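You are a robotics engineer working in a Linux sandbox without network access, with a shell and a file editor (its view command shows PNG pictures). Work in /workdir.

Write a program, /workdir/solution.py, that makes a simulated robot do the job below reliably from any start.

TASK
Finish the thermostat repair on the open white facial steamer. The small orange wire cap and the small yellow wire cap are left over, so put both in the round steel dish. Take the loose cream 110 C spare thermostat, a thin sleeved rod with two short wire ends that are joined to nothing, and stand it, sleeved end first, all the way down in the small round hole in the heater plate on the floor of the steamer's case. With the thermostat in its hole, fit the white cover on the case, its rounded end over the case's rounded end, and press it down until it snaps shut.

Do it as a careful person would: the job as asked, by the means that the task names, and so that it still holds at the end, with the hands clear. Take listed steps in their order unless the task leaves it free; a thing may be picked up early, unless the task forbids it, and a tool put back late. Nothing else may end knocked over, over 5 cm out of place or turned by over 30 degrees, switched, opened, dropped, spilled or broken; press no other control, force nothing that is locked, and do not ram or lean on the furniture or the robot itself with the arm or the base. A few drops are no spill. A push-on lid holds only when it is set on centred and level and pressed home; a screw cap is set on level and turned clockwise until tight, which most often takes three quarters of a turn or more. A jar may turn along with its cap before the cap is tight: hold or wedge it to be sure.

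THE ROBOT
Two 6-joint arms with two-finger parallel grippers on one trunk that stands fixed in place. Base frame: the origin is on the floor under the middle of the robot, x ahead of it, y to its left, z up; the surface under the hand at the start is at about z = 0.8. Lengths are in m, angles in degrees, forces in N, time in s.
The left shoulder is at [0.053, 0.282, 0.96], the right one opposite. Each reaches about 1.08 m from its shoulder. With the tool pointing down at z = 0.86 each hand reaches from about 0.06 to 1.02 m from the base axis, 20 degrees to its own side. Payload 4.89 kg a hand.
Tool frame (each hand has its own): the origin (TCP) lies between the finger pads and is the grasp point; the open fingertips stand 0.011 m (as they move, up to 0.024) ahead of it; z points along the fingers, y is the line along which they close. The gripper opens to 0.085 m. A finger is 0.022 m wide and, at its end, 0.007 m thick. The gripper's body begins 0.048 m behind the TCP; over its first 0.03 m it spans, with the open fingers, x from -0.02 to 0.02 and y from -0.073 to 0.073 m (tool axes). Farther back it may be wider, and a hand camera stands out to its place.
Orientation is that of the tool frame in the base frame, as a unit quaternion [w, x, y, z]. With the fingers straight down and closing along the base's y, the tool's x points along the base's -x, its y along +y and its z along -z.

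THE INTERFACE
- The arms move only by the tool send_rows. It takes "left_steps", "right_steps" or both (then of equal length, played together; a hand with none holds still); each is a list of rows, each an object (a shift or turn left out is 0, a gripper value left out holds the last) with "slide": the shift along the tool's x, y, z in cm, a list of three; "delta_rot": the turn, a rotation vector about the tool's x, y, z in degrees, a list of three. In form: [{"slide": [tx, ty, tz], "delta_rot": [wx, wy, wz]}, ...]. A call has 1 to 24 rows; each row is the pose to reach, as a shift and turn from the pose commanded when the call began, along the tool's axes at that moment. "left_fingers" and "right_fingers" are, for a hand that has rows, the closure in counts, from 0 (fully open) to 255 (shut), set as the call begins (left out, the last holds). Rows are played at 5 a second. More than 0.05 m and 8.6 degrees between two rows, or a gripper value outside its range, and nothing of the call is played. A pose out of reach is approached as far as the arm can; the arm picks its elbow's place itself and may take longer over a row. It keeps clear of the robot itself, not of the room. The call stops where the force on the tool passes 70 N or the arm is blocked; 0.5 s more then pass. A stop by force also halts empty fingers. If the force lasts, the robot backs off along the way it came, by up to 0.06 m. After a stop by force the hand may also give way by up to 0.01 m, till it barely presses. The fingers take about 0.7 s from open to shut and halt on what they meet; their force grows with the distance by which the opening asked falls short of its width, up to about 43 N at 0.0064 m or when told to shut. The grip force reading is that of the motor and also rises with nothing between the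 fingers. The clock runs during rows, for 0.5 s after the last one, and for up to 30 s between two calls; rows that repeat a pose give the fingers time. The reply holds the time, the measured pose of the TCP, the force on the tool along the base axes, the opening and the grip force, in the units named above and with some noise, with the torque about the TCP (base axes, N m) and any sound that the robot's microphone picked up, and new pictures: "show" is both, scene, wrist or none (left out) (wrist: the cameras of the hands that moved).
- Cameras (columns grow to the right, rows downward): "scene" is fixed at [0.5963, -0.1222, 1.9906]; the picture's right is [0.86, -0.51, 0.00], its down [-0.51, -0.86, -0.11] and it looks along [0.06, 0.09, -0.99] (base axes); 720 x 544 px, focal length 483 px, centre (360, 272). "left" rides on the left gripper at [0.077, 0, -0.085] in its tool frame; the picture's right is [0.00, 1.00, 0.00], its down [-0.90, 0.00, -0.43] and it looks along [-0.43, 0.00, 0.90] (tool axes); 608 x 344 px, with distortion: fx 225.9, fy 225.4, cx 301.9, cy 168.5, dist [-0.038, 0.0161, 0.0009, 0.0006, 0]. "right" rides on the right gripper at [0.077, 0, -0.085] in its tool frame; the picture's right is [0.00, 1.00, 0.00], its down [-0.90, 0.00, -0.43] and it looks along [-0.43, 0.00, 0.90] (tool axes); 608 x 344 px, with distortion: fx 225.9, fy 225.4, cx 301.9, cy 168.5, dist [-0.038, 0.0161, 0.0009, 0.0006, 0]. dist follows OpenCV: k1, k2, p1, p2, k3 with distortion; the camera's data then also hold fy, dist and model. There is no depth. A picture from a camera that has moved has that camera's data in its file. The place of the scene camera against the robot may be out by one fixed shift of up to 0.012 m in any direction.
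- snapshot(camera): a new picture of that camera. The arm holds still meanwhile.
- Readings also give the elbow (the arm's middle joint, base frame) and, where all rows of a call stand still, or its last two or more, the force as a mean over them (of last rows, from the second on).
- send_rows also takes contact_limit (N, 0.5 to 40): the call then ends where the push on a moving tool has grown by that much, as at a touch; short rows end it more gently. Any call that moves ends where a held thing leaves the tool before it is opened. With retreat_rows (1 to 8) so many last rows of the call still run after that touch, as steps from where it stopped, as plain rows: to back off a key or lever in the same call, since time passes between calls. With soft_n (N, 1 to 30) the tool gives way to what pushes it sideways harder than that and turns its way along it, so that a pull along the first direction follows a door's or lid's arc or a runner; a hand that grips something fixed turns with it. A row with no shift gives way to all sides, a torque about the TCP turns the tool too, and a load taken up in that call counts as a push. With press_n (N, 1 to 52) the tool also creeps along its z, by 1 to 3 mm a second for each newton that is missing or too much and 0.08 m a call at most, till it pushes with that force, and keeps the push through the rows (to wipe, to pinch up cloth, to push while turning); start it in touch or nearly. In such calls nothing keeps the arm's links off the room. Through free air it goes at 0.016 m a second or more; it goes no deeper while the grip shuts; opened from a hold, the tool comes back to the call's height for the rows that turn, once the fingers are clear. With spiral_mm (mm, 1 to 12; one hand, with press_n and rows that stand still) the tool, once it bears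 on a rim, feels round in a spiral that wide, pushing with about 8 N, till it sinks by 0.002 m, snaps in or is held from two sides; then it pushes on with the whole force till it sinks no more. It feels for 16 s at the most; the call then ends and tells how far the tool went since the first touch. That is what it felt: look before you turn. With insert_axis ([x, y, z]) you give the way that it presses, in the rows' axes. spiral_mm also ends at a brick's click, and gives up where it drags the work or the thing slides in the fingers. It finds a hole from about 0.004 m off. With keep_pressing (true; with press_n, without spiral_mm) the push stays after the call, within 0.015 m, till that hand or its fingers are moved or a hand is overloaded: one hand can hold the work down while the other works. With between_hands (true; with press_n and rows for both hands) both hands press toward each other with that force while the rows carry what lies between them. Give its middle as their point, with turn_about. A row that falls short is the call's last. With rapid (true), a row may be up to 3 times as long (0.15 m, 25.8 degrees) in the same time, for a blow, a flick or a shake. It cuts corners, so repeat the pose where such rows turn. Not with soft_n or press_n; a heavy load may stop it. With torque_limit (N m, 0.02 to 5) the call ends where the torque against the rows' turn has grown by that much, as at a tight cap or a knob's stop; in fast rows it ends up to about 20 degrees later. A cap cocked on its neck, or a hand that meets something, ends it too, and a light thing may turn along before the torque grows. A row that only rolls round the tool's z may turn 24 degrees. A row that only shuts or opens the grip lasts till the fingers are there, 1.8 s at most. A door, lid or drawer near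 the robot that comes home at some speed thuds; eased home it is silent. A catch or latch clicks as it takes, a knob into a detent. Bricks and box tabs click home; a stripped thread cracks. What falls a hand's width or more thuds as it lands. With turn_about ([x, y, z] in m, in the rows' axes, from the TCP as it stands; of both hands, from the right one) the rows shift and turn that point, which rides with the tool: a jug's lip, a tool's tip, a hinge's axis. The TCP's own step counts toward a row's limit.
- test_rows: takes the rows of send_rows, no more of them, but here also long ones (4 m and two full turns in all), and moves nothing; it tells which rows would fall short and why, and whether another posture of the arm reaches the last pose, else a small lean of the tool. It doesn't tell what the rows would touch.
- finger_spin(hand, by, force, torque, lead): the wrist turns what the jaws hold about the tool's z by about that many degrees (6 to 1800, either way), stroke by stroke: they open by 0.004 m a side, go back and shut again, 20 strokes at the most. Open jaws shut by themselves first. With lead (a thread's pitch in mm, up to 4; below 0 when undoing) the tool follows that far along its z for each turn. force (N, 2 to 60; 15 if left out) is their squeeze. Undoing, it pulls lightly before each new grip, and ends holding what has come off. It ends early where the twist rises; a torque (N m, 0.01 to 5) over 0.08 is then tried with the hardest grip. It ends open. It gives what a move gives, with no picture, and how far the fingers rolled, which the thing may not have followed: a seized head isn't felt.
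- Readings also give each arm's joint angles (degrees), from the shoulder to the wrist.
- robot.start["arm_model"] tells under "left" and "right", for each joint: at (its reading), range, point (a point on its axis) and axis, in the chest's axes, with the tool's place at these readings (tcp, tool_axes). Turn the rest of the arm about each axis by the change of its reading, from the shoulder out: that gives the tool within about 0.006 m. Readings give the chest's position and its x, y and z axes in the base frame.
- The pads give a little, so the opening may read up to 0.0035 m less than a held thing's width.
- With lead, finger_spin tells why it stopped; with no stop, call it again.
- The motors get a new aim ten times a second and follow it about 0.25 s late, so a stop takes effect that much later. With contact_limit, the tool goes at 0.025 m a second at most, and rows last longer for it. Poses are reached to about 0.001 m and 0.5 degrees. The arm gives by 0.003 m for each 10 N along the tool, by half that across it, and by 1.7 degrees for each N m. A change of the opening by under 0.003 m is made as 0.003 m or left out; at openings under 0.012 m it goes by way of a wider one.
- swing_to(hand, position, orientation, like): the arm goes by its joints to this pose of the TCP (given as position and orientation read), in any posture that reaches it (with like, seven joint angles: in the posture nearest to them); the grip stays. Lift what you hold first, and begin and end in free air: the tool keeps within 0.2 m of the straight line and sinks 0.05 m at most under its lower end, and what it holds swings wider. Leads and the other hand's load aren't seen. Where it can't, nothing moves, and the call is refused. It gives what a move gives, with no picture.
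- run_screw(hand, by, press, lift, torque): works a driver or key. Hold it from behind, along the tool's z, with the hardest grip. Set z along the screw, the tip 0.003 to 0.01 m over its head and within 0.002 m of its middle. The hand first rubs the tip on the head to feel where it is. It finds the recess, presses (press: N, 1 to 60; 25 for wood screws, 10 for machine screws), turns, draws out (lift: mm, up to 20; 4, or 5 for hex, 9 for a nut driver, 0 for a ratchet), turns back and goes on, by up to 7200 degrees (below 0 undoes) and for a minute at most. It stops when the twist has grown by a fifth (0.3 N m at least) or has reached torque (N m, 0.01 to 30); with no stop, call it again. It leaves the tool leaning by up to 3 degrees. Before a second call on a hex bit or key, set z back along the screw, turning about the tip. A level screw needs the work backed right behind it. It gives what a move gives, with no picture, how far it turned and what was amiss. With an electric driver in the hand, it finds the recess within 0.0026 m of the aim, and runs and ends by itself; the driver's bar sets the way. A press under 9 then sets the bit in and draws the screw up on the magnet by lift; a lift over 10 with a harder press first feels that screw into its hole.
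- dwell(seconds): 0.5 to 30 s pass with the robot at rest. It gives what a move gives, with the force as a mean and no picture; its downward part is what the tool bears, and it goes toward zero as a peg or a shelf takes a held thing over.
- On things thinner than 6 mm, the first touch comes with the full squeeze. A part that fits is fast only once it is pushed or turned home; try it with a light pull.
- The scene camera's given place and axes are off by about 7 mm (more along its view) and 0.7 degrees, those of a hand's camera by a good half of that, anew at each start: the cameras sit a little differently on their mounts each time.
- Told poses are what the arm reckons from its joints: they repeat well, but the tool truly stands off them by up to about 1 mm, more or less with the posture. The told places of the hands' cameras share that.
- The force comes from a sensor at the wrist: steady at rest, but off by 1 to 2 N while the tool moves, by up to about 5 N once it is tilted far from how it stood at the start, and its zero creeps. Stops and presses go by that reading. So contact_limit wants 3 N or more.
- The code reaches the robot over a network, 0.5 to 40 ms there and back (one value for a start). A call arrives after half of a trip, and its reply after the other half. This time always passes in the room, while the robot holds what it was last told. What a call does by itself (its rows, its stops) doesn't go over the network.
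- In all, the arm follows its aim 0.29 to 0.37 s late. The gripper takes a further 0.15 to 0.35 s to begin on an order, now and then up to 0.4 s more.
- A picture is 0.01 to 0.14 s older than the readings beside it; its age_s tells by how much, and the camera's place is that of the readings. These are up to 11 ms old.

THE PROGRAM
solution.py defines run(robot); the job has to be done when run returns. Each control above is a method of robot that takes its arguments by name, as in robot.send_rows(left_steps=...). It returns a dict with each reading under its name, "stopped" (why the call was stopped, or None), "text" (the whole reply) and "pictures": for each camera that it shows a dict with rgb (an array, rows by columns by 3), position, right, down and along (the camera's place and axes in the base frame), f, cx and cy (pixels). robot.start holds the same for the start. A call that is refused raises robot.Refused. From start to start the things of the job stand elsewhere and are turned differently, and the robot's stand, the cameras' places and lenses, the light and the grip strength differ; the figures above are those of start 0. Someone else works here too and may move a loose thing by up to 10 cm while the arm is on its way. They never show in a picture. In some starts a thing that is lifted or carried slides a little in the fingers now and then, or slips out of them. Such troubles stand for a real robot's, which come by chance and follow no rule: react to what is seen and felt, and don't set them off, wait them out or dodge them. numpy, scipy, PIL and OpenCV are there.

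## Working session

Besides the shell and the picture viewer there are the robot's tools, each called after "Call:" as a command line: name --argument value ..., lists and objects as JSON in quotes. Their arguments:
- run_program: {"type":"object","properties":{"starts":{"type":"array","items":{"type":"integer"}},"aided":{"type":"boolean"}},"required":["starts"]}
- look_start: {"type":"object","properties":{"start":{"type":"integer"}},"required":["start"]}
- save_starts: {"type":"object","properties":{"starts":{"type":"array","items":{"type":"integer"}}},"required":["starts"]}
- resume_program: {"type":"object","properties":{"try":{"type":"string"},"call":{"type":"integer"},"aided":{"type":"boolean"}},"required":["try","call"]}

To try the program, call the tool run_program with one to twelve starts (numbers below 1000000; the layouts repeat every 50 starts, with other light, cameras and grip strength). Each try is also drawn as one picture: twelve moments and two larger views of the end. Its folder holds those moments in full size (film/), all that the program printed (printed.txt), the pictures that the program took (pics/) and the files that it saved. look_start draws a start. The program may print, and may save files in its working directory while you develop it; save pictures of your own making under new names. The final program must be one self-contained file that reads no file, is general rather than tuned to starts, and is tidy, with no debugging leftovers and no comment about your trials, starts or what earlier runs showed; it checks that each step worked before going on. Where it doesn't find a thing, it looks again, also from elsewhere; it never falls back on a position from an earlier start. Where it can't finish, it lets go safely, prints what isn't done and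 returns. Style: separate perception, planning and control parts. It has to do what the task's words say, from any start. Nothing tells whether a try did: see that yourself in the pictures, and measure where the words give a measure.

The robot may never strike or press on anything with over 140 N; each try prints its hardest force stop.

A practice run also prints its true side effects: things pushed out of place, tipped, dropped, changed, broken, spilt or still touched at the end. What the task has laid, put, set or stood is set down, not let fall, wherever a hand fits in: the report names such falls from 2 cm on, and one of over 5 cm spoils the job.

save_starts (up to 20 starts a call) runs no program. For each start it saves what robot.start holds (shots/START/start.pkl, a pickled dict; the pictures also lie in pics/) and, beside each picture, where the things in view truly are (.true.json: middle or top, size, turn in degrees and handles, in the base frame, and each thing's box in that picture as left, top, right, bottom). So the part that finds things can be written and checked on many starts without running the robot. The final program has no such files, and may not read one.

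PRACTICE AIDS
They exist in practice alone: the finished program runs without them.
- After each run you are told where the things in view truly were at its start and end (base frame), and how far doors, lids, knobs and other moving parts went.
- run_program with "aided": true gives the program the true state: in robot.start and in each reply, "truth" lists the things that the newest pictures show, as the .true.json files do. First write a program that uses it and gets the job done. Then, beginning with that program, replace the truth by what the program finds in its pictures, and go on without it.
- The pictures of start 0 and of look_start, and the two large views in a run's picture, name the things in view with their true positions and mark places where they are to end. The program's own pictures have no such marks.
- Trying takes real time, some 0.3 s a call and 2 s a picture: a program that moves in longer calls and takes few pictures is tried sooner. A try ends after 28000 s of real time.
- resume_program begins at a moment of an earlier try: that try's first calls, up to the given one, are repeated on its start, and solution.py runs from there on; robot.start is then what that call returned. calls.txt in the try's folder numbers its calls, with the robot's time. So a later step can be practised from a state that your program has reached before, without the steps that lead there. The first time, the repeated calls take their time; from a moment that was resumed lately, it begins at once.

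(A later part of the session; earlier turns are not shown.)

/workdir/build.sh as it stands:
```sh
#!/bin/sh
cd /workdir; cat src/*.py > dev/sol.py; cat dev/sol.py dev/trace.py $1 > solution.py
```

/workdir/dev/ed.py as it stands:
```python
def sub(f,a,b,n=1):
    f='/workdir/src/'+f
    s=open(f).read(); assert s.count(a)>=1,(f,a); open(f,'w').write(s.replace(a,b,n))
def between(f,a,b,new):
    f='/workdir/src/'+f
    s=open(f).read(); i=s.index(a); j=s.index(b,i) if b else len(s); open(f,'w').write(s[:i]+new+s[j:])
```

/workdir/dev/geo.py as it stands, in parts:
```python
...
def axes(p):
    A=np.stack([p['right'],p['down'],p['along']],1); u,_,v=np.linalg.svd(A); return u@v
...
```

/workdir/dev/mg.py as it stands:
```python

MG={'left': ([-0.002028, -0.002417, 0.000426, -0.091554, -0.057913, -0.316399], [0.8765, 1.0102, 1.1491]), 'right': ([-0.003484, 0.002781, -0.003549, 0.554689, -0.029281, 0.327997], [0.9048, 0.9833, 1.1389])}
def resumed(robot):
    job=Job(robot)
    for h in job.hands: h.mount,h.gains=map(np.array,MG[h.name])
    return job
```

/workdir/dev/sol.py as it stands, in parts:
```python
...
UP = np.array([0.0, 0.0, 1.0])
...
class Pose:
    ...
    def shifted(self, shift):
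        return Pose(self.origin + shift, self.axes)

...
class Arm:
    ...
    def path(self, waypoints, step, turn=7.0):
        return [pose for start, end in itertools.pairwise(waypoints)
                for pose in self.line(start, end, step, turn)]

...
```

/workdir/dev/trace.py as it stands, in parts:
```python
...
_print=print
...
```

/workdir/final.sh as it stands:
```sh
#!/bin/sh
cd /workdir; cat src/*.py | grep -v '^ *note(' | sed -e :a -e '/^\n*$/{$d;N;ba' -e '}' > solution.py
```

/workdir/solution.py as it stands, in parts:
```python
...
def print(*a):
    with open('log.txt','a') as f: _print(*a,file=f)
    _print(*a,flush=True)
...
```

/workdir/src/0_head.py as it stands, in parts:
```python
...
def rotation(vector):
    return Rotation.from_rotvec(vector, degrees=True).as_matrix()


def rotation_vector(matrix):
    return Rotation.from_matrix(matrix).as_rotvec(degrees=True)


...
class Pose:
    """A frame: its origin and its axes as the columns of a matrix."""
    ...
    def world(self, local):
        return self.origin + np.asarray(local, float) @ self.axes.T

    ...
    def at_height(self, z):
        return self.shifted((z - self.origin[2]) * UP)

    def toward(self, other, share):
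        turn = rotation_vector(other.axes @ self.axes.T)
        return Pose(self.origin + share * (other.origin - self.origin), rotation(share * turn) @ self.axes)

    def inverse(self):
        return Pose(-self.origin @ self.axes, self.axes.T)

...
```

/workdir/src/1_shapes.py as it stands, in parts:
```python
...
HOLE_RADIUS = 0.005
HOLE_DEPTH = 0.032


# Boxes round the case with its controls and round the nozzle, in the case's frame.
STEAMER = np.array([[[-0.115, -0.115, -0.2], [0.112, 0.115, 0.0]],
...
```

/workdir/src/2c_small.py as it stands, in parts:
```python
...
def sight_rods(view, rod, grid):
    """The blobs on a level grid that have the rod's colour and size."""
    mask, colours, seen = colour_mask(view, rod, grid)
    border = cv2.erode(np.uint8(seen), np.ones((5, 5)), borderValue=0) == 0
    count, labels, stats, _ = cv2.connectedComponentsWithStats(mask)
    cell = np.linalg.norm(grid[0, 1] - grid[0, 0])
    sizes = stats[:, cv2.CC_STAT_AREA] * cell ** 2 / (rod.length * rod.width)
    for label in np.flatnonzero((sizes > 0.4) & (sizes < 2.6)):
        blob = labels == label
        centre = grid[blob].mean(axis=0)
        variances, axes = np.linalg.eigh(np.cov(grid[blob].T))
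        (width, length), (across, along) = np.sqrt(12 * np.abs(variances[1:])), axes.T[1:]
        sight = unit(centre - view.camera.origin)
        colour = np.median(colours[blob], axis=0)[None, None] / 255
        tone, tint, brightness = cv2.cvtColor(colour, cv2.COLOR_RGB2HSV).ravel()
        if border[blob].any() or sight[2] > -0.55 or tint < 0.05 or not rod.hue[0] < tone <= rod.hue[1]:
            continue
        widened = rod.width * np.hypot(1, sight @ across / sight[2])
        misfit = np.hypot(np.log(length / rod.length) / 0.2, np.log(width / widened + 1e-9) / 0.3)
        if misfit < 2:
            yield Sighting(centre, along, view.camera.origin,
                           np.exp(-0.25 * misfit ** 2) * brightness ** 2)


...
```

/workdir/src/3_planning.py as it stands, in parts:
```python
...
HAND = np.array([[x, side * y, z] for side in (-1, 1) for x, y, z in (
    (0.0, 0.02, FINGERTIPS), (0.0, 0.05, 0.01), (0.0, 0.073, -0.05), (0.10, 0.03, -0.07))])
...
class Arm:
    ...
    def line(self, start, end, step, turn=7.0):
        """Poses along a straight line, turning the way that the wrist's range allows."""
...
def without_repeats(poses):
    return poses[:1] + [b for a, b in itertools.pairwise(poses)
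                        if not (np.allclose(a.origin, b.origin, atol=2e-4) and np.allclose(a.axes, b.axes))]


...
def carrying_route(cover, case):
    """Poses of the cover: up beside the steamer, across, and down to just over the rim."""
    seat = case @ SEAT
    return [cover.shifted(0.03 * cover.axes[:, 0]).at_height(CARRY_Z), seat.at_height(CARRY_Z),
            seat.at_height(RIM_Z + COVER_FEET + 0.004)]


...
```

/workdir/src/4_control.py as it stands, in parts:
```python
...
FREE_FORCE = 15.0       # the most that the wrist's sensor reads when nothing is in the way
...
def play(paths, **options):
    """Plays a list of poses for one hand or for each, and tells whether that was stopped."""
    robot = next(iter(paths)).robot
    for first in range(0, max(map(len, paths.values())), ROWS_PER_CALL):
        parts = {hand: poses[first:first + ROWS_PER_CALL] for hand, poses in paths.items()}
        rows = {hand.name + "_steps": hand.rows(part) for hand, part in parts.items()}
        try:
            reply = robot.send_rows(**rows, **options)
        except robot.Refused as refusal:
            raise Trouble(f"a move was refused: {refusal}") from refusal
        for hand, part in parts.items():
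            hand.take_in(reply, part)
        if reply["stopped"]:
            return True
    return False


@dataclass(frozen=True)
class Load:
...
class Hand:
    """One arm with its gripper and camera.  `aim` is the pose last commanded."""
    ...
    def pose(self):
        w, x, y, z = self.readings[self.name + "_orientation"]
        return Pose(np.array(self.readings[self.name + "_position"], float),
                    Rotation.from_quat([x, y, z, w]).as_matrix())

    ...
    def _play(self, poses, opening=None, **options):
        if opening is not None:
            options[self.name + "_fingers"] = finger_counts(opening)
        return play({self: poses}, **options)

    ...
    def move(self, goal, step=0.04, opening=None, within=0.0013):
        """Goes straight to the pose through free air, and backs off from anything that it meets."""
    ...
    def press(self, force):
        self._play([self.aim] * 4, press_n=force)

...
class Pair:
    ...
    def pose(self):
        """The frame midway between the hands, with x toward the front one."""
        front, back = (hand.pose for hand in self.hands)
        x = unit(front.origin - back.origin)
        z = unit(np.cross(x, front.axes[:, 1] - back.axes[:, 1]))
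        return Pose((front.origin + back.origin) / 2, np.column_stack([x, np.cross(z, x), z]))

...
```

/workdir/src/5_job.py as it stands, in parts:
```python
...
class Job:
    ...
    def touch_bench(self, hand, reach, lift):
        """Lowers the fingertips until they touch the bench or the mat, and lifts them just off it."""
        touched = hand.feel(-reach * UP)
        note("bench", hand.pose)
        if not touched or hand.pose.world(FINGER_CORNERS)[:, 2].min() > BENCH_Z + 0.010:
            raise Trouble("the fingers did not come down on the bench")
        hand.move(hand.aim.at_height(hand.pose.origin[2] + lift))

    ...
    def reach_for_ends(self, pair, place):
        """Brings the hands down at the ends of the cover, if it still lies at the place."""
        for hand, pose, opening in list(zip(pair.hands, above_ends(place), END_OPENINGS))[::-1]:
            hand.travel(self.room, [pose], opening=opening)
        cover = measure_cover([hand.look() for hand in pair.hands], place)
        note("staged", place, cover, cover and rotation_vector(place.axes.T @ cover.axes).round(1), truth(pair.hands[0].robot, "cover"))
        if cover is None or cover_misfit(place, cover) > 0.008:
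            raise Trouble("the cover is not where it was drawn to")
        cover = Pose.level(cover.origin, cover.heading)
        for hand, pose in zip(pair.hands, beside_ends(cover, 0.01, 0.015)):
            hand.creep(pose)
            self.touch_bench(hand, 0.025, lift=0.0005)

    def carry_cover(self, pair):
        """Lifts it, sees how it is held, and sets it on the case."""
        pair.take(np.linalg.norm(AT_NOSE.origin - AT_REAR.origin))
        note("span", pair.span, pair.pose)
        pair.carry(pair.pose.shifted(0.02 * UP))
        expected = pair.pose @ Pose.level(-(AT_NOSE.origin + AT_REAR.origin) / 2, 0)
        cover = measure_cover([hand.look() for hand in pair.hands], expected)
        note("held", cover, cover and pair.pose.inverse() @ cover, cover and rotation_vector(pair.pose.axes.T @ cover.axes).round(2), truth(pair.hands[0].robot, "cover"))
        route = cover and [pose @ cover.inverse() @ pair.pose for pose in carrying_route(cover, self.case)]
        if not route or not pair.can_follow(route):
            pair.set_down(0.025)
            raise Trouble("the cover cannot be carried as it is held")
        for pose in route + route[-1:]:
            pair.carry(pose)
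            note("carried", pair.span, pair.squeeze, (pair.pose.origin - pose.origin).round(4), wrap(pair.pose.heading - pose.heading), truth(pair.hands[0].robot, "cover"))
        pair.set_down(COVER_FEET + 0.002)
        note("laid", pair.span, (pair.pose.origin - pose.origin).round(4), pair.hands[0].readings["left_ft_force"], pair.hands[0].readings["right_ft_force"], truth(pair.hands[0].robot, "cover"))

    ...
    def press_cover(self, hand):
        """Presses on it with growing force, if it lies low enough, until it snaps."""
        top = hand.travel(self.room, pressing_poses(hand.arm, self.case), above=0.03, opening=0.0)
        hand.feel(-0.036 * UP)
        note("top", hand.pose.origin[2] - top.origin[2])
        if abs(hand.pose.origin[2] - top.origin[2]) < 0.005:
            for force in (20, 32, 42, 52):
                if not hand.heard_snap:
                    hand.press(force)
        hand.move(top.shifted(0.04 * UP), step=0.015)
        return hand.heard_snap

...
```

```bash
cd /workdir && tail -22 runs/047_start228/log.txt | cut -c1-220; echo; grep -n "staged\|Trouble\|slid \|bench" runs/047_start237/log.txt | tail -14 | cut -c1-220; tail -12 runs/047_start228/calls.txt | cut -c1-260; cat dev/mkmg.py
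```

```text
[302 p39] bench [0.8345, -0.3542, 0.8238] h97.86
[306 p39] gripped [0.8355, -0.3616, 0.8243] h97.86 0.0100
[322 p39] slid [0.8141, -0.137, 0.8294] h91.94 0.0100
[340 p41] share 0.6641
[340 p41] staged [0.8177, -0.254, 0.809] h92.00 [0.8195, -0.2547, 0.8105] h91.94 [ 0.  -0.9 -0.1] 
[351 p41] bench [0.815, -0.1179, 0.8296] h-88.15
[359 p41] bench [0.8227, -0.3931, 0.8233] h91.76
[366 p41] span 0.2549 [0.8203, -0.2554, 0.8274] h91.75
[368 p43] share 1.0000
[368 p43] held [0.8194, -0.2518, 0.8301] h91.92 [0.0033, 0.001, -0.0168] h0.23 [ 0.   -0.35  0.23] 
[372 p43] carried 0.2548 13.0979 [0.0001 0.0001 0.0002] 0.3154 
[379 p43] carried 0.2546 14.3355 [0.0002 0.0003 0.    ] -0.0764 
[380 p43] carried 0.2555 14.5376 [-0.0001 -0.0001 -0.0002] -0.0529 
[381 p43] carried 0.2554 14.5937 [ 0.0001 -0.0002  0.0002] -0.0081 
[383 p43] laid 0.2554 [ 0.0002  0.0006 -0.0085] [1.0, 2.1, 1.6] [-1.1, 0.8, -2.6] 
[406 p44] dark 0.0000
[406 p44] seat [0.0004, -0.0007, 0.0016] h-0.19 0.0011 
[415 p44] top 0.0002
[415 p44]    ! left stopped in row 1 (left hand): the force on the tool passed its limit at 77 N (the readings are from after the  snap [0.6471, -0.0712, 0.9932] h180.00 0.0000
[420 p45] dark 0.0000
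[420 p45] seat [-0.0002, -0.0006, 0.0019] h-0.23 0.0011 
Done: fit the cover and snap it shut.

8:[113 p23] bench [0.9537, 0.2769, 0.8296] h167.71
15:[156 p26] bench [0.9453, 0.3176, 0.8294] h-174.50
26:[204 p30] bench [0.4339, -0.15, 0.8236] h-179.66
39:[309 p36] bench [0.8846, -0.3038, 0.8242] h97.70
42:Trouble: the cover slipped out of the right hand.
46:[369 p39] bench [0.8667, -0.1794, 0.8245] h91.46
48:[384 p39] slid [0.8642, -0.0871, 0.8308] h91.94 0.0100
50:[404 p41] staged [0.8674, -0.2044, 0.809] h92.01 [0.8691, -0.2049, 0.8159] h91.64 [ 0.  -2.3 -0.4] 
51:[414 p41] bench [0.8627, -0.0701, 0.8306] h-88.42
52:[425 p41] bench [0.8729, -0.3443, 0.8236] h91.31
53:Trouble: the fingers did not come down on the bench.
58:[477 p46] staged [0.8678, -0.2045, 0.809] h92.01 [0.8692, -0.2046, 0.8156] h91.66 [ 0.  -2.3 -0.4] 
59:[488 p46] bench [0.8647, -0.0674, 0.8306] h-88.34
60:[496 p46] bench [0.8725, -0.344, 0.8238] h91.31
281 408.4 s send_rows
282 409.6 s send_rows
283 410.6 s send_rows
284 414.7 s send_rows
285 415.4 s send_rows
286 416.8 s send_rows
287 416.8 s test_rows
288 418.7 s send_rows
289 419.7 s send_rows
290 419.7 s snapshot
291 421.0 s send_rows
292 425.4 s send_rows
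import sys,pickle,glob,re
run=sys.argv[1]; M={}
for f in sorted(glob.glob(f'/workdir/runs/{run}/p*.pkl'),key=lambda f:int(re.findall(r'p(\d+)\.pkl',f)[0])):
    p=pickle.load(open(f,'rb')); M[p['hand']]=([round(float(x),6) for x in p['mount']],[round(float(x),4) for x in p['gains']])
open('/workdir/dev/mg.py','w').write(f'''
MG={M}
def resumed(robot):
    job=Job(robot)
    for h in job.hands: h.mount,h.gains=map(np.array,MG[h.name])
    return job
''')
print(M)
```

```bash
cd /workdir && python3 - <<'E'
import sys; sys.path.insert(0,'dev')
from ed import *
sub('5_job.py',"self.touch_bench(hand, 0.025, lift=0.0005)","self.touch_bench(hand, 0.035, lift=0.0005)")
sub('5_job.py',"for force in (20, 32, 42, 52):","for force in range(10, 53, 6):")
sub('2c_small.py',"count, labels, stats, _ =","_, labels, stats, _ =")
E
cat > dev/pr.py <<'E'

def run(robot):
    readings=dict(robot.start); hand=Hand(robot,'left',readings)
    _print(hand.pose.origin, readings['left_ft_force'])
    for force in range(10, 53, 6):
        if not hand.heard_snap:
            hand.press(force); _print(force, readings['clock'], hand.pose.origin, readings['left_ft_force'], readings['stopped'], hand.heard_snap, readings['text'][:200].replace('\n',' | '))
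    hand.move(hand.aim.shifted(0.04*UP), step=0.015)
    _print(hand.pose.origin)
E
./build.sh dev/pr.py; cat dev/mg.py >/dev/null
```

```text
(no output)
```

Call:
resume_program --try "047_start228" --call 284

```text
start 228: the program ran to its end; ended at 417 s after 2 calls; force stops 1, the hardest at 77 N; side effects: none; picture: runs/048_start228/film.png
truly, at the start (base frame, m): wire cap middle [0.894, 0.266, 0.81], turned 96.0 degrees; steel parts dish middle [0.319, 0.129, 0.821], turned 15.0 degrees; wire cap middle [0.902, 0.227, 0.81], turned 79.0 degrees; spare thermostat middle [0.401, -0.2, 0.804], turned 90.0 degrees; heater hole top [0.673, -0.04, 0.819], turned -90.0 degrees; facial steamer middle [0.645, -0.058, 0.875], turned -90.0 degrees; steam nozzle middle [0.645, -0.3, 0.87], turned to 0.0 degrees (shut 0.0, open 90.0); heat knob middle [0.545, -0.074, 0.889], turned to 35.0 degrees (shut -35.0, open 35.0); red wire splice middle [0.655, -0.048, 0.882], turned 106.0 degrees; wired thermostat middle [0.596, -0.082, 0.844], turned 177.0 degrees; thermostat lead middle [0.614, -0.054, 0.861]; steamer power switch middle [0.542, -0.019, 0.884], turned to -25.0 degrees (shut -25.0, open 25.0); white switch lead middle [0.605, 0.013, 0.9]; white lamp lead middle [0.619, 0.026, 0.881]; red wire middle [0.646, -0.01, 0.884]; thermostat lead middle [0.599, -0.03, 0.842]
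truly, at the end (base frame, m): wire cap middle [0.311, 0.115, 0.819], turned 62.0 degrees; steel parts dish middle [0.319, 0.129, 0.821], turned 15.0 degrees; wire cap middle [0.327, 0.145, 0.819], turned 62.0 degrees; spare thermostat middle [0.675, -0.04, 0.85], turned -169.0 degrees; facial steamer middle [0.646, -0.058, 0.875], turned -90.0 degrees; steamer cover middle [0.646, -0.058, 0.953], turned -90.0 degrees; red wire splice middle [0.658, -0.049, 0.882], turned 107.0 degrees; red wire middle [0.648, -0.011, 0.884]; thermostat lead middle [0.617, -0.056, 0.861]; heat knob middle [0.546, -0.075, 0.889], turned to 35.0 degrees (shut -35.0, open 35.0); steamer power switch middle [0.543, -0.019, 0.884], turned to -25.0 degrees (shut -25.0, open 25.0); steam nozzle middle [0.646, -0.3, 0.87], turned to 0.0 degrees (shut 0.0, open 90.0); foam mat middle [0.721, 0.097, 0.802], turned -86.0 degrees; bit screwdriver middle [0.829, -0.08, 0.817], turned 104.0 degrees; insulating tape middle [0.705, 0.145, 0.814], turned -70.0 degrees; burnt thermostat middle [0.865, 0.164, 0.809], turned 107.0 degrees
truly, parts that move: steam nozzle turns from 0 (shut) to 90 (open) degrees: 0 at the start, 0 to 0 on the way, 0 at the end; heat knob turns from -35 (shut) to 35 (open) degrees: 35 at the start, 35 to 35 on the way, 35 at the end; steamer power switch turns from -25 (shut) to 25 (open) degrees: -25 at the start, -25 to -25 on the way, -25 at the end; fuse test button slides from 0 (shut) to 2 (open) mm: -0 at the start, -0 to -0 on the way, -0 at the end; outlet breaker turns from -25 (shut) to 25 (open) degrees: 25 at the start, 25 to 25 on the way, 25 at the end; work lamp switch turns from -25 (shut) to 25 (open) degrees: 25 at the start, 25 to 25 on the way, 25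 at the end; soldering station dial turns from 0 (shut) to 270 (open) degrees: 0 at the start, 0 to 0 on the way, 0 at the end
[ 0.6471 -0.07    0.9928] [-0.2, 1.0, 0.8]
[415 p-1]    ! left stopped in row 1 (left hand): the force on the tool passed its limit at 77 N (the readings are from after the  snap [0.6472, -0.0712, 0.9934] h180.00 0.0000
10 415.4 [ 0.6472 -0.0712  0.9934] [-1.1, -0.1, 1.3] stopped in row 1 (left hand): the force on the tool passed its limit at 77 N (the readings are from after the stop); the commanded pose is now the measured one True clock: 415.4 | left_position: [0.6472, -0.0712, 0.9934] | left_orientation: [0.0, 0.0, 1.0, -0.001] | left_ft_force: [-1.1, -0.1, 1.3] | left_wrist_torque: [-0.04, 0.01, 0.0] | left_gripper_width: 0.0 | left_gras
[ 0.6472 -0.0708  1.0333]
```

```bash
cd /workdir && grep -h "passed its limit" runs/0[3-4]*/log.txt | cut -c1-200 | sort | uniq | head -30; echo; grep -l "passed its limit" runs/0[3-4]*/log.txt; echo; grep -h -B1 " snap" runs/04[127]_*/log.txt | grep -v "^--\|Done\|seat" | cut -c1-130 | paste - - | awk '{print $4, $8,$9,$10,$11,$12,$13}' | head -40
```

```text
[415 p-1]    ! left stopped in row 1 (left hand): the force on the tool passed its limit at 77 N (the readings are from after the  snap [0.6472, -0.0712, 0.9934] h180.00 0.0000
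[415 p44]    ! left stopped in row 1 (left hand): the force on the tool passed its limit at 77 N (the readings are from after the  snap [0.6471, -0.0712, 0.9932] h180.00 0.0000
[424 p46]    ! right stopped in row 7 (right hand): the force on the tool passed its limit at 86 N (the readings are from after the None [0.8136, -0.0623, 0.835] h92.18 0.0120

runs/047_start218/log.txt
runs/047_start228/log.txt
runs/048_start228/log.txt

0.0009 left None snap [0.646, -0.0193, 0.9931]
left -16.7] [0.6461, -0.0192, 1.0158] h-179.66 [26.6,
left -0.071, 0.9928] h179.66 0.0000 [424 p41]
0.0004 left None snap [0.6444, -0.0709, 0.9926]
left -17.1] [0.644, -0.0705, 1.0154] h179.89 [29.9,
left -0.0199, 0.9923] h179.54 0.0000 [465 p44]
0.0015 left None snap [0.6956, -0.071, 0.9938]
left -17.6] [0.6955, -0.0714, 1.0149] h-179.89 [28.1,
left 0.0289, 0.9928] h180.00 0.0000 [446 p45]
0.0000 left None snap [0.6445, -0.0706, 0.9923]
left -10.5] [0.6438, -0.0711, 1.022] h-179.77 [30.2,
left -0.0187, 0.9919] h-179.77 0.0000 [411 p47]
-0.0004 left None snap [0.6446, -0.0185, 0.9918]
left -16.3] [0.644, -0.0188, 1.0162] h-179.77 [26.6,
left -0.0192, 0.9927] h180.00 0.0000 [611 p56]
0.0003 left None snap [0.6449, -0.0206, 0.9926]
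left -16.6] [0.6445, -0.0207, 1.0159] h180.00 [26.5,
left -0.0196, 0.992] h-179.88 0.0000 [432 p49]
0.0016 left None snap [0.6452, 0.0313, 0.9925]
left -17.7] [0.6453, 0.0312, 1.0148] h179.77 [22.7,
left -0.0194, 0.9921] h179.77 0.0000 [433 p47]
0.0001 left None snap [0.6447, 0.0309, 0.9924]
left -10.1] [0.6445, 0.0306, 1.0224] h179.77 [23.0,
left -0.0207, 0.9925] h179.77 0.0000 [428 p47]
0.0007 left None snap [0.696, -0.069, 0.9931]
left -10.8] [0.6957, -0.0692, 1.0217] h-179.89 [28.0,
left 0.079, 0.9924] h179.65 0.0000 [529 p50]
-0.0002 left None snap [0.645, -0.0201, 0.9926]
0.0004 left None snap [0.6454, 0.0312, 0.9928]
0.0002 left None snap [0.644, -0.0715, 0.9925]
0.0017 left None snap [0.6468, -0.0199, 0.9939]
0.0003 left None snap [0.6447, -0.0199, 0.9926]
0.0001 left None snap [0.6446, 0.0291, 0.9924]
0.0005 left None snap [0.6452, -0.0204, 0.9926]
0.0005 left None snap [0.6446, -0.0196, 0.9927]
0.0014 left None snap [0.6455, -0.0715, 0.994]
0.0004 left None snap [0.6461, -0.0191, 0.9926]
0.0002 left stopped in row 1 (left
0.0014 left None snap [0.6971, -0.0201, 0.9932]
```

```bash
cd /workdir && tail -16 runs/042_start154/calls.txt; tail -7 runs/042_start154/log.txt | cut -c1-200; sed -i "s/, readings\['text'\]\[:200\].replace('\\\\n',' | ')//" dev/pr.py; cat dev/pr.py; ./build.sh dev/pr.py
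```

```text
341 511.1 s snapshot
342 511.2 s test_rows
343 513.3 s send_rows
344 514.5 s send_rows
345 515.6 s send_rows
346 516.6 s send_rows
347 517.7 s send_rows
348 521.8 s send_rows
349 523.3 s send_rows
350 524.7 s send_rows
351 526.1 s send_rows
352 527.6 s send_rows
353 528.6 s send_rows
354 529.9 s send_rows
355 531.3 s send_rows
356 535.0 s send_rows
[511 p50] dark 0.0000
[511 p50] seat [0.0008, 0.0004, 0.003] h0.03 0.0010 
[522 p50] top 0.0003
[526 p50]    ! left None snap [0.6462, 0.079, 0.9924] h179.65 0.0000
[528 p50]    off left [  0.5  -0.1 -21. ] [0.6456, 0.0789, 1.0115] h179.65 [19.1, 25.4, 0.0, 78.0, 103.8, 90.8, 18.8] [-0.4, -0.5, -0.9] 4 {}
[529 p50]    off left [  0.4  -0.1 -21. ] [0.6455, 0.0789, 1.0115] h179.65 [19.1, 25.4, 0.0, 78.0, 103.8, 90.8, 18.8] [-0.3, -0.8, -0.9] 2 {}
Done: fit the cover and snap it shut.

def run(robot):
    readings=dict(robot.start); hand=Hand(robot,'left',readings)
    _print(hand.pose.origin, readings['left_ft_force'])
    for force in range(10, 53, 6):
        if not hand.heard_snap:
            hand.press(force); _print(force, readings['clock'], hand.pose.origin, readings['left_ft_force'], readings['stopped'], hand.heard_snap)
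    hand.move(hand.aim.shifted(0.04*UP), step=0.015)
    _print(hand.pose.origin)
```

Call:
resume_program --try "042_start154" --call 348

```text
start 154: the program ran to its end; ended at 534 s after 9 calls; force stops 0; side effects: none; picture: runs/049_start154/film.png
truly, at the start (base frame, m): wire cap middle [0.894, 0.416, 0.81], turned 96.0 degrees; steel parts dish middle [0.341, 0.13, 0.821], turned 152.0 degrees; wire cap middle [0.902, 0.377, 0.81], turned 79.0 degrees; spare thermostat middle [0.401, -0.05, 0.804], turned 90.0 degrees; heater hole top [0.673, 0.11, 0.819], turned -90.0 degrees; facial steamer middle [0.645, 0.092, 0.875], turned -90.0 degrees; steam nozzle middle [0.645, -0.15, 0.87], turned to 0.0 degrees (shut 0.0, open 90.0); insulation offcut middle [0.55, -0.25, 0.802], turned 30.0 degrees; insulation offcut middle [0.595, -0.295, 0.802], turned 110.0 degrees; arm set screw middle [0.641, 0.058, 0.886], turned to 0.0 degrees (shut 0.0, open 540.0); heat knob middle [0.546, 0.076, 0.889], turned to 35.0 degrees (shut -35.0, open 35.0); white switch lead middle [0.605, 0.163, 0.9]; insulating tape middle [0.65, 0.435, 0.814], turned 50.0 degrees; wired thermostat middle [0.596, 0.068, 0.844], turned 177.0 degrees; pliers middle [0.559, -0.418, 0.808], turned -15.0 degrees; white lamp lead middle [0.619, 0.176, 0.881]
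truly, at the end (base frame, m): wire cap middle [0.348, 0.145, 0.819], turned 63.0 degrees; steel parts dish middle [0.341, 0.13, 0.821], turned 152.0 degrees; wire cap middle [0.333, 0.114, 0.819], turned 63.0 degrees; spare thermostat middle [0.674, 0.108, 0.85], turned -169.0 degrees; facial steamer middle [0.646, 0.092, 0.875], turned -90.0 degrees; steamer cover middle [0.646, 0.092, 0.953], turned -90.0 degrees; red wire splice middle [0.656, 0.101, 0.882], turned 106.0 degrees; red wire middle [0.647, 0.14, 0.884]; heat knob middle [0.546, 0.076, 0.889], turned to 35.0 degrees (shut -35.0, open 35.0); thermostat lead middle [0.615, 0.095, 0.861]; steamer power switch middle [0.543, 0.131, 0.884], turned to -25.0 degrees (shut -25.0, open 25.0); steam nozzle middle [0.646, -0.15, 0.87], turned to 0.0 degrees (shut 0.0, open 90.0); foam mat middle [0.721, 0.247, 0.802], turned -86.0 degrees; bit screwdriver middle [0.829, 0.07, 0.817], turned 104.0 degrees; insulating tape middle [0.705, 0.295, 0.814], turned -70.0 degrees; burnt thermostat middle [0.865, 0.314, 0.809], turned 107.0 degrees
truly, parts that move: steam nozzle turns from 0 (shut) to 90 (open) degrees: 0 at the start, 0 to 0 on the way, 0 at the end; arm set screw turns from 0 (shut) to 540 (open) degrees: 0 at the start, 0 to 0 on the way, 0 at the end; heat knob turns from -35 (shut) to 35 (open) degrees: 35 at the start, 35 to 35 on the way, 35 at the end; steamer power switch turns from -25 (shut) to 25 (open) degrees: -25 at the start, -25 to -25 on the way, -25 at the end; work lamp switch turns from -25 (shut) to 25 (open) degrees: 25 at the start, 25 to 25 on the way, 25 at the end; outlet breaker turns from -25 (shut) to 25 (open) degrees: 25 at the start, 25 to 25 on the way, 25 at the end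; soldering station dial turns from 0 (shut) to 270 (open) degrees: 0 at the start, 0 to 0 on the way, 0 at the end
[0.6459 0.0791 0.9927] [0.1, -0.6, 0.9]
10 523.3 [0.6459 0.0791 0.9926] [-0.8, 0.2, 10.3] None False
16 524.7 [0.646  0.079  0.9925] [-1.3, 0.5, 16.6] None False
22 526.1 [0.6461 0.079  0.9924] [-2.0, 0.8, 22.3] None False
28 527.6 [0.6463 0.0789 0.9924] [-2.7, 1.5, 28.4] None False
34 529.0 [0.6463 0.0789 0.9923] [-2.4, -0.4, 34.4] None False
[530 p-1]    ! left None snap [0.6464, 0.0791, 0.9924] h179.65 0.0000
40 530.5 [0.6464 0.0791 0.9924] [-3.2, -0.3, 40.4] None True
[0.6461 0.0782 1.033 ]
```

```bash
cd /workdir && ./final.sh && awk 'length>105{print FILENAME": "FNR": "length": "$0}' solution.py; python3 -m pyflakes solution.py 2>&1 | head; grep -n "note\|truth\|pickle\|open(" solution.py | head; wc -l solution.py
```

```text
solution.py: 110: 107:         return Pose(self.origin + share * (other.origin - self.origin), rotation(share * turn) @ self.axes)
solution.py: 779: 108:                         if not (np.allclose(a.origin, b.origin, atol=2e-4) and np.allclose(a.axes, b.axes))]
solution.py: 1002: 106:         way = self.arm.path([self.aim, *poses], step=0.0003, turn=0.1) if reply["stopped"] else poses[-1:]
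solution.py: 1082: 106:             self._play(self.arm.line(self.aim, start, step=0.005, turn=1.5)[:8], contact_limit=FREE_FORCE)
solution.py: 1403: 107:                 hand.move(hand.aim.at_height(max(mouth.origin[2], hand.aim.origin[2]) + 0.004), step=0.015)
solution.py: 1472: 107:         route = cover and [pose @ cover.inverse() @ pair.pose for pose in carrying_route(cover, self.case)]
python3.13: No module named pyflakes
598:def looks_open(view, case):
1496:            if looks_open(view, self.case):
1562 solution.py
```

```bash
cd /workdir && python3 - <<'E'
import sys; sys.path.insert(0,'dev')
from ed import *
sub('0_head.py',"""        turn = rotation_vector(other.axes @ self.axes.T)
        return Pose(self.origin + share * (other.origin - self.origin), rotation(share * turn) @ self.axes)""",
"""        shift, turn = other.origin - self.origin, rotation_vector(other.axes @ self.axes.T)
        return Pose(self.origin + share * shift, rotation(share * turn) @ self.axes)""")
sub('3_planning.py',"""    return poses[:1] + [b for a, b in itertools.pairwise(poses)
                        if not (np.allclose(a.origin, b.origin, atol=2e-4) and np.allclose(a.axes, b.axes))]""",
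"""    def same(a, b):
        return np.allclose(a.origin, b.origin, atol=2e-4) and np.allclose(a.axes, b.axes)

    return poses[:1] + [b for a, b in itertools.pairwise(poses) if not same(a, b)]""")
sub('4_control.py',"""        way = self.arm.path([self.aim, *poses], step=0.0003, turn=0.1) if reply["stopped"] else poses[-1:]
        body = self.pose.world(HAND)
        self.aim = min(way, key=lambda pose: np.linalg.norm(pose.world(HAND) - body))
""","""        if reply["stopped"]:
            way, body = self.arm.path([self.aim, *poses], step=0.0003, turn=0.1), self.pose.world(HAND)
            self.aim = min(way, key=lambda pose: np.linalg.norm(pose.world(HAND) - body))
        else:
            self.aim = poses[-1]
""")
sub('4_control.py',"""            self._play(self.arm.line(self.aim, start, step=0.005, turn=1.5)[:8], contact_limit=FREE_FORCE)
""","""            way_back = self.arm.line(self.aim, start, step=0.005, turn=1.5)
            self._play(way_back[:8], contact_limit=FREE_FORCE)
""")
sub('5_job.py',"""                hand.move(hand.aim.at_height(max(mouth.origin[2], hand.aim.origin[2]) + 0.004), step=0.015)
""","""                clear_z = max(mouth.origin[2], hand.aim.origin[2]) + 0.004
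                hand.move(hand.aim.at_height(clear_z), step=0.015)
""")
sub('5_job.py',"""        route = cover and [pose @ cover.inverse() @ pair.pose for pose in carrying_route(cover, self.case)]
""","""        route = cover and [pose @ cover.inverse() @ pair.pose
                           for pose in carrying_route(cover, self.case)]
""")
sub('1_shapes.py',"HOLE_DEPTH = 0.032\n\n\n","HOLE_DEPTH = 0.032\n\n")
E
tail -c 200 src/1_shapes.py | cat -A | tail -4; ./final.sh; awk 'length>105{print FNR": "length}' solution.py; python3 -c "
import ast,re
s=open('solution.py').read(); t=ast.parse(s)
names=[n.name for n in ast.walk(t) if isinstance(n,(ast.FunctionDef,ast.ClassDef))]+[x.id for n in t.body if isinstance(n,ast.Assign) for x in n.targets if isinstance(x,ast.Name)]
print([n for n in set(names) if len(re.findall(r'\b'+n+r'\b',s))<2])
"; grep -n -B3 "^# -----------" solution.py | grep -v "^--" | head -60 | cut -c1-60
```

```text
with its controls and round the nozzle, in the case's frame.$
STEAMER = np.array([[[-0.115, -0.115, -0.2], [0.112, 0.115, 0.0]],$
                    [[-0.350, -0.035, -0.2], [-0.110, 0.035, -0.02]]])$
$
['__matmul__', 'run']
17-    """A step did not work out; the message says what was
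18-
19-
20:# -------------------------------------------------------
21-# Geometry
22:# -------------------------------------------------------
116-        return Pose(self.world(other.origin), self.axes 
117-
118-
119:# ------------------------------------------------------
120-# The shapes of the things
121:# ------------------------------------------------------
199-STEAMER = np.array([[[-0.115, -0.115, -0.2], [0.112, 0.1
200-                    [[-0.350, -0.035, -0.2], [-0.110, 0.
201-
202:# ------------------------------------------------------
203-# Perception: cameras
204:# ------------------------------------------------------
319-    return 1 / np.median(greys / greys.mean(axis=1, keep
320-
321-
322:# ------------------------------------------------------
323-# Perception: large things, by their outlines
324:# ------------------------------------------------------
427-    return posed(change), np.sum(np.abs(misses(change)) 
428-
429-
430:# ------------------------------------------------------
431-# Perception: small things, by their colours
432:# ------------------------------------------------------
566-    return bool(np.all(np.sum((at_rim - RIM.points) * RI
567-
568-
569:# ------------------------------------------------------
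570-# Perception: the things of the job.  Each finder gives 
571:# ------------------------------------------------------
640-    return sleeve if score > 0.6 else None
641-
642-
643:# ------------------------------------------------------
644-# Planning: arms and routes
645:# ------------------------------------------------------
780-    return poses[:1] + [b for a, b in itertools.pairwise
781-
782-
783:# ------------------------------------------------------
784-# Planning: where to look from and how to grip
785:# ------------------------------------------------------
930-            for heading in (case.heading - 90, arm.plane
931-
932-
933:# ------------------------------------------------------
934-# Control
935:# ------------------------------------------------------
1192-        self.spread(0.026)
1193-
1194-
1195:# -----------------------------------------------------
1196-# The job
1197:# -----------------------------------------------------
```

```bash
cd /workdir && echo >> src/1_shapes.py && ./final.sh && python3 -c "import ast;ast.parse(open('solution.py').read())" && md5sum solution.py && rm -rf src_old8 && cp -r src src_old8 && cp solution.py final_v1.py
```

```text
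09b8359fdd3b71d26afe9cd2b79b6f1d  solution.py
```

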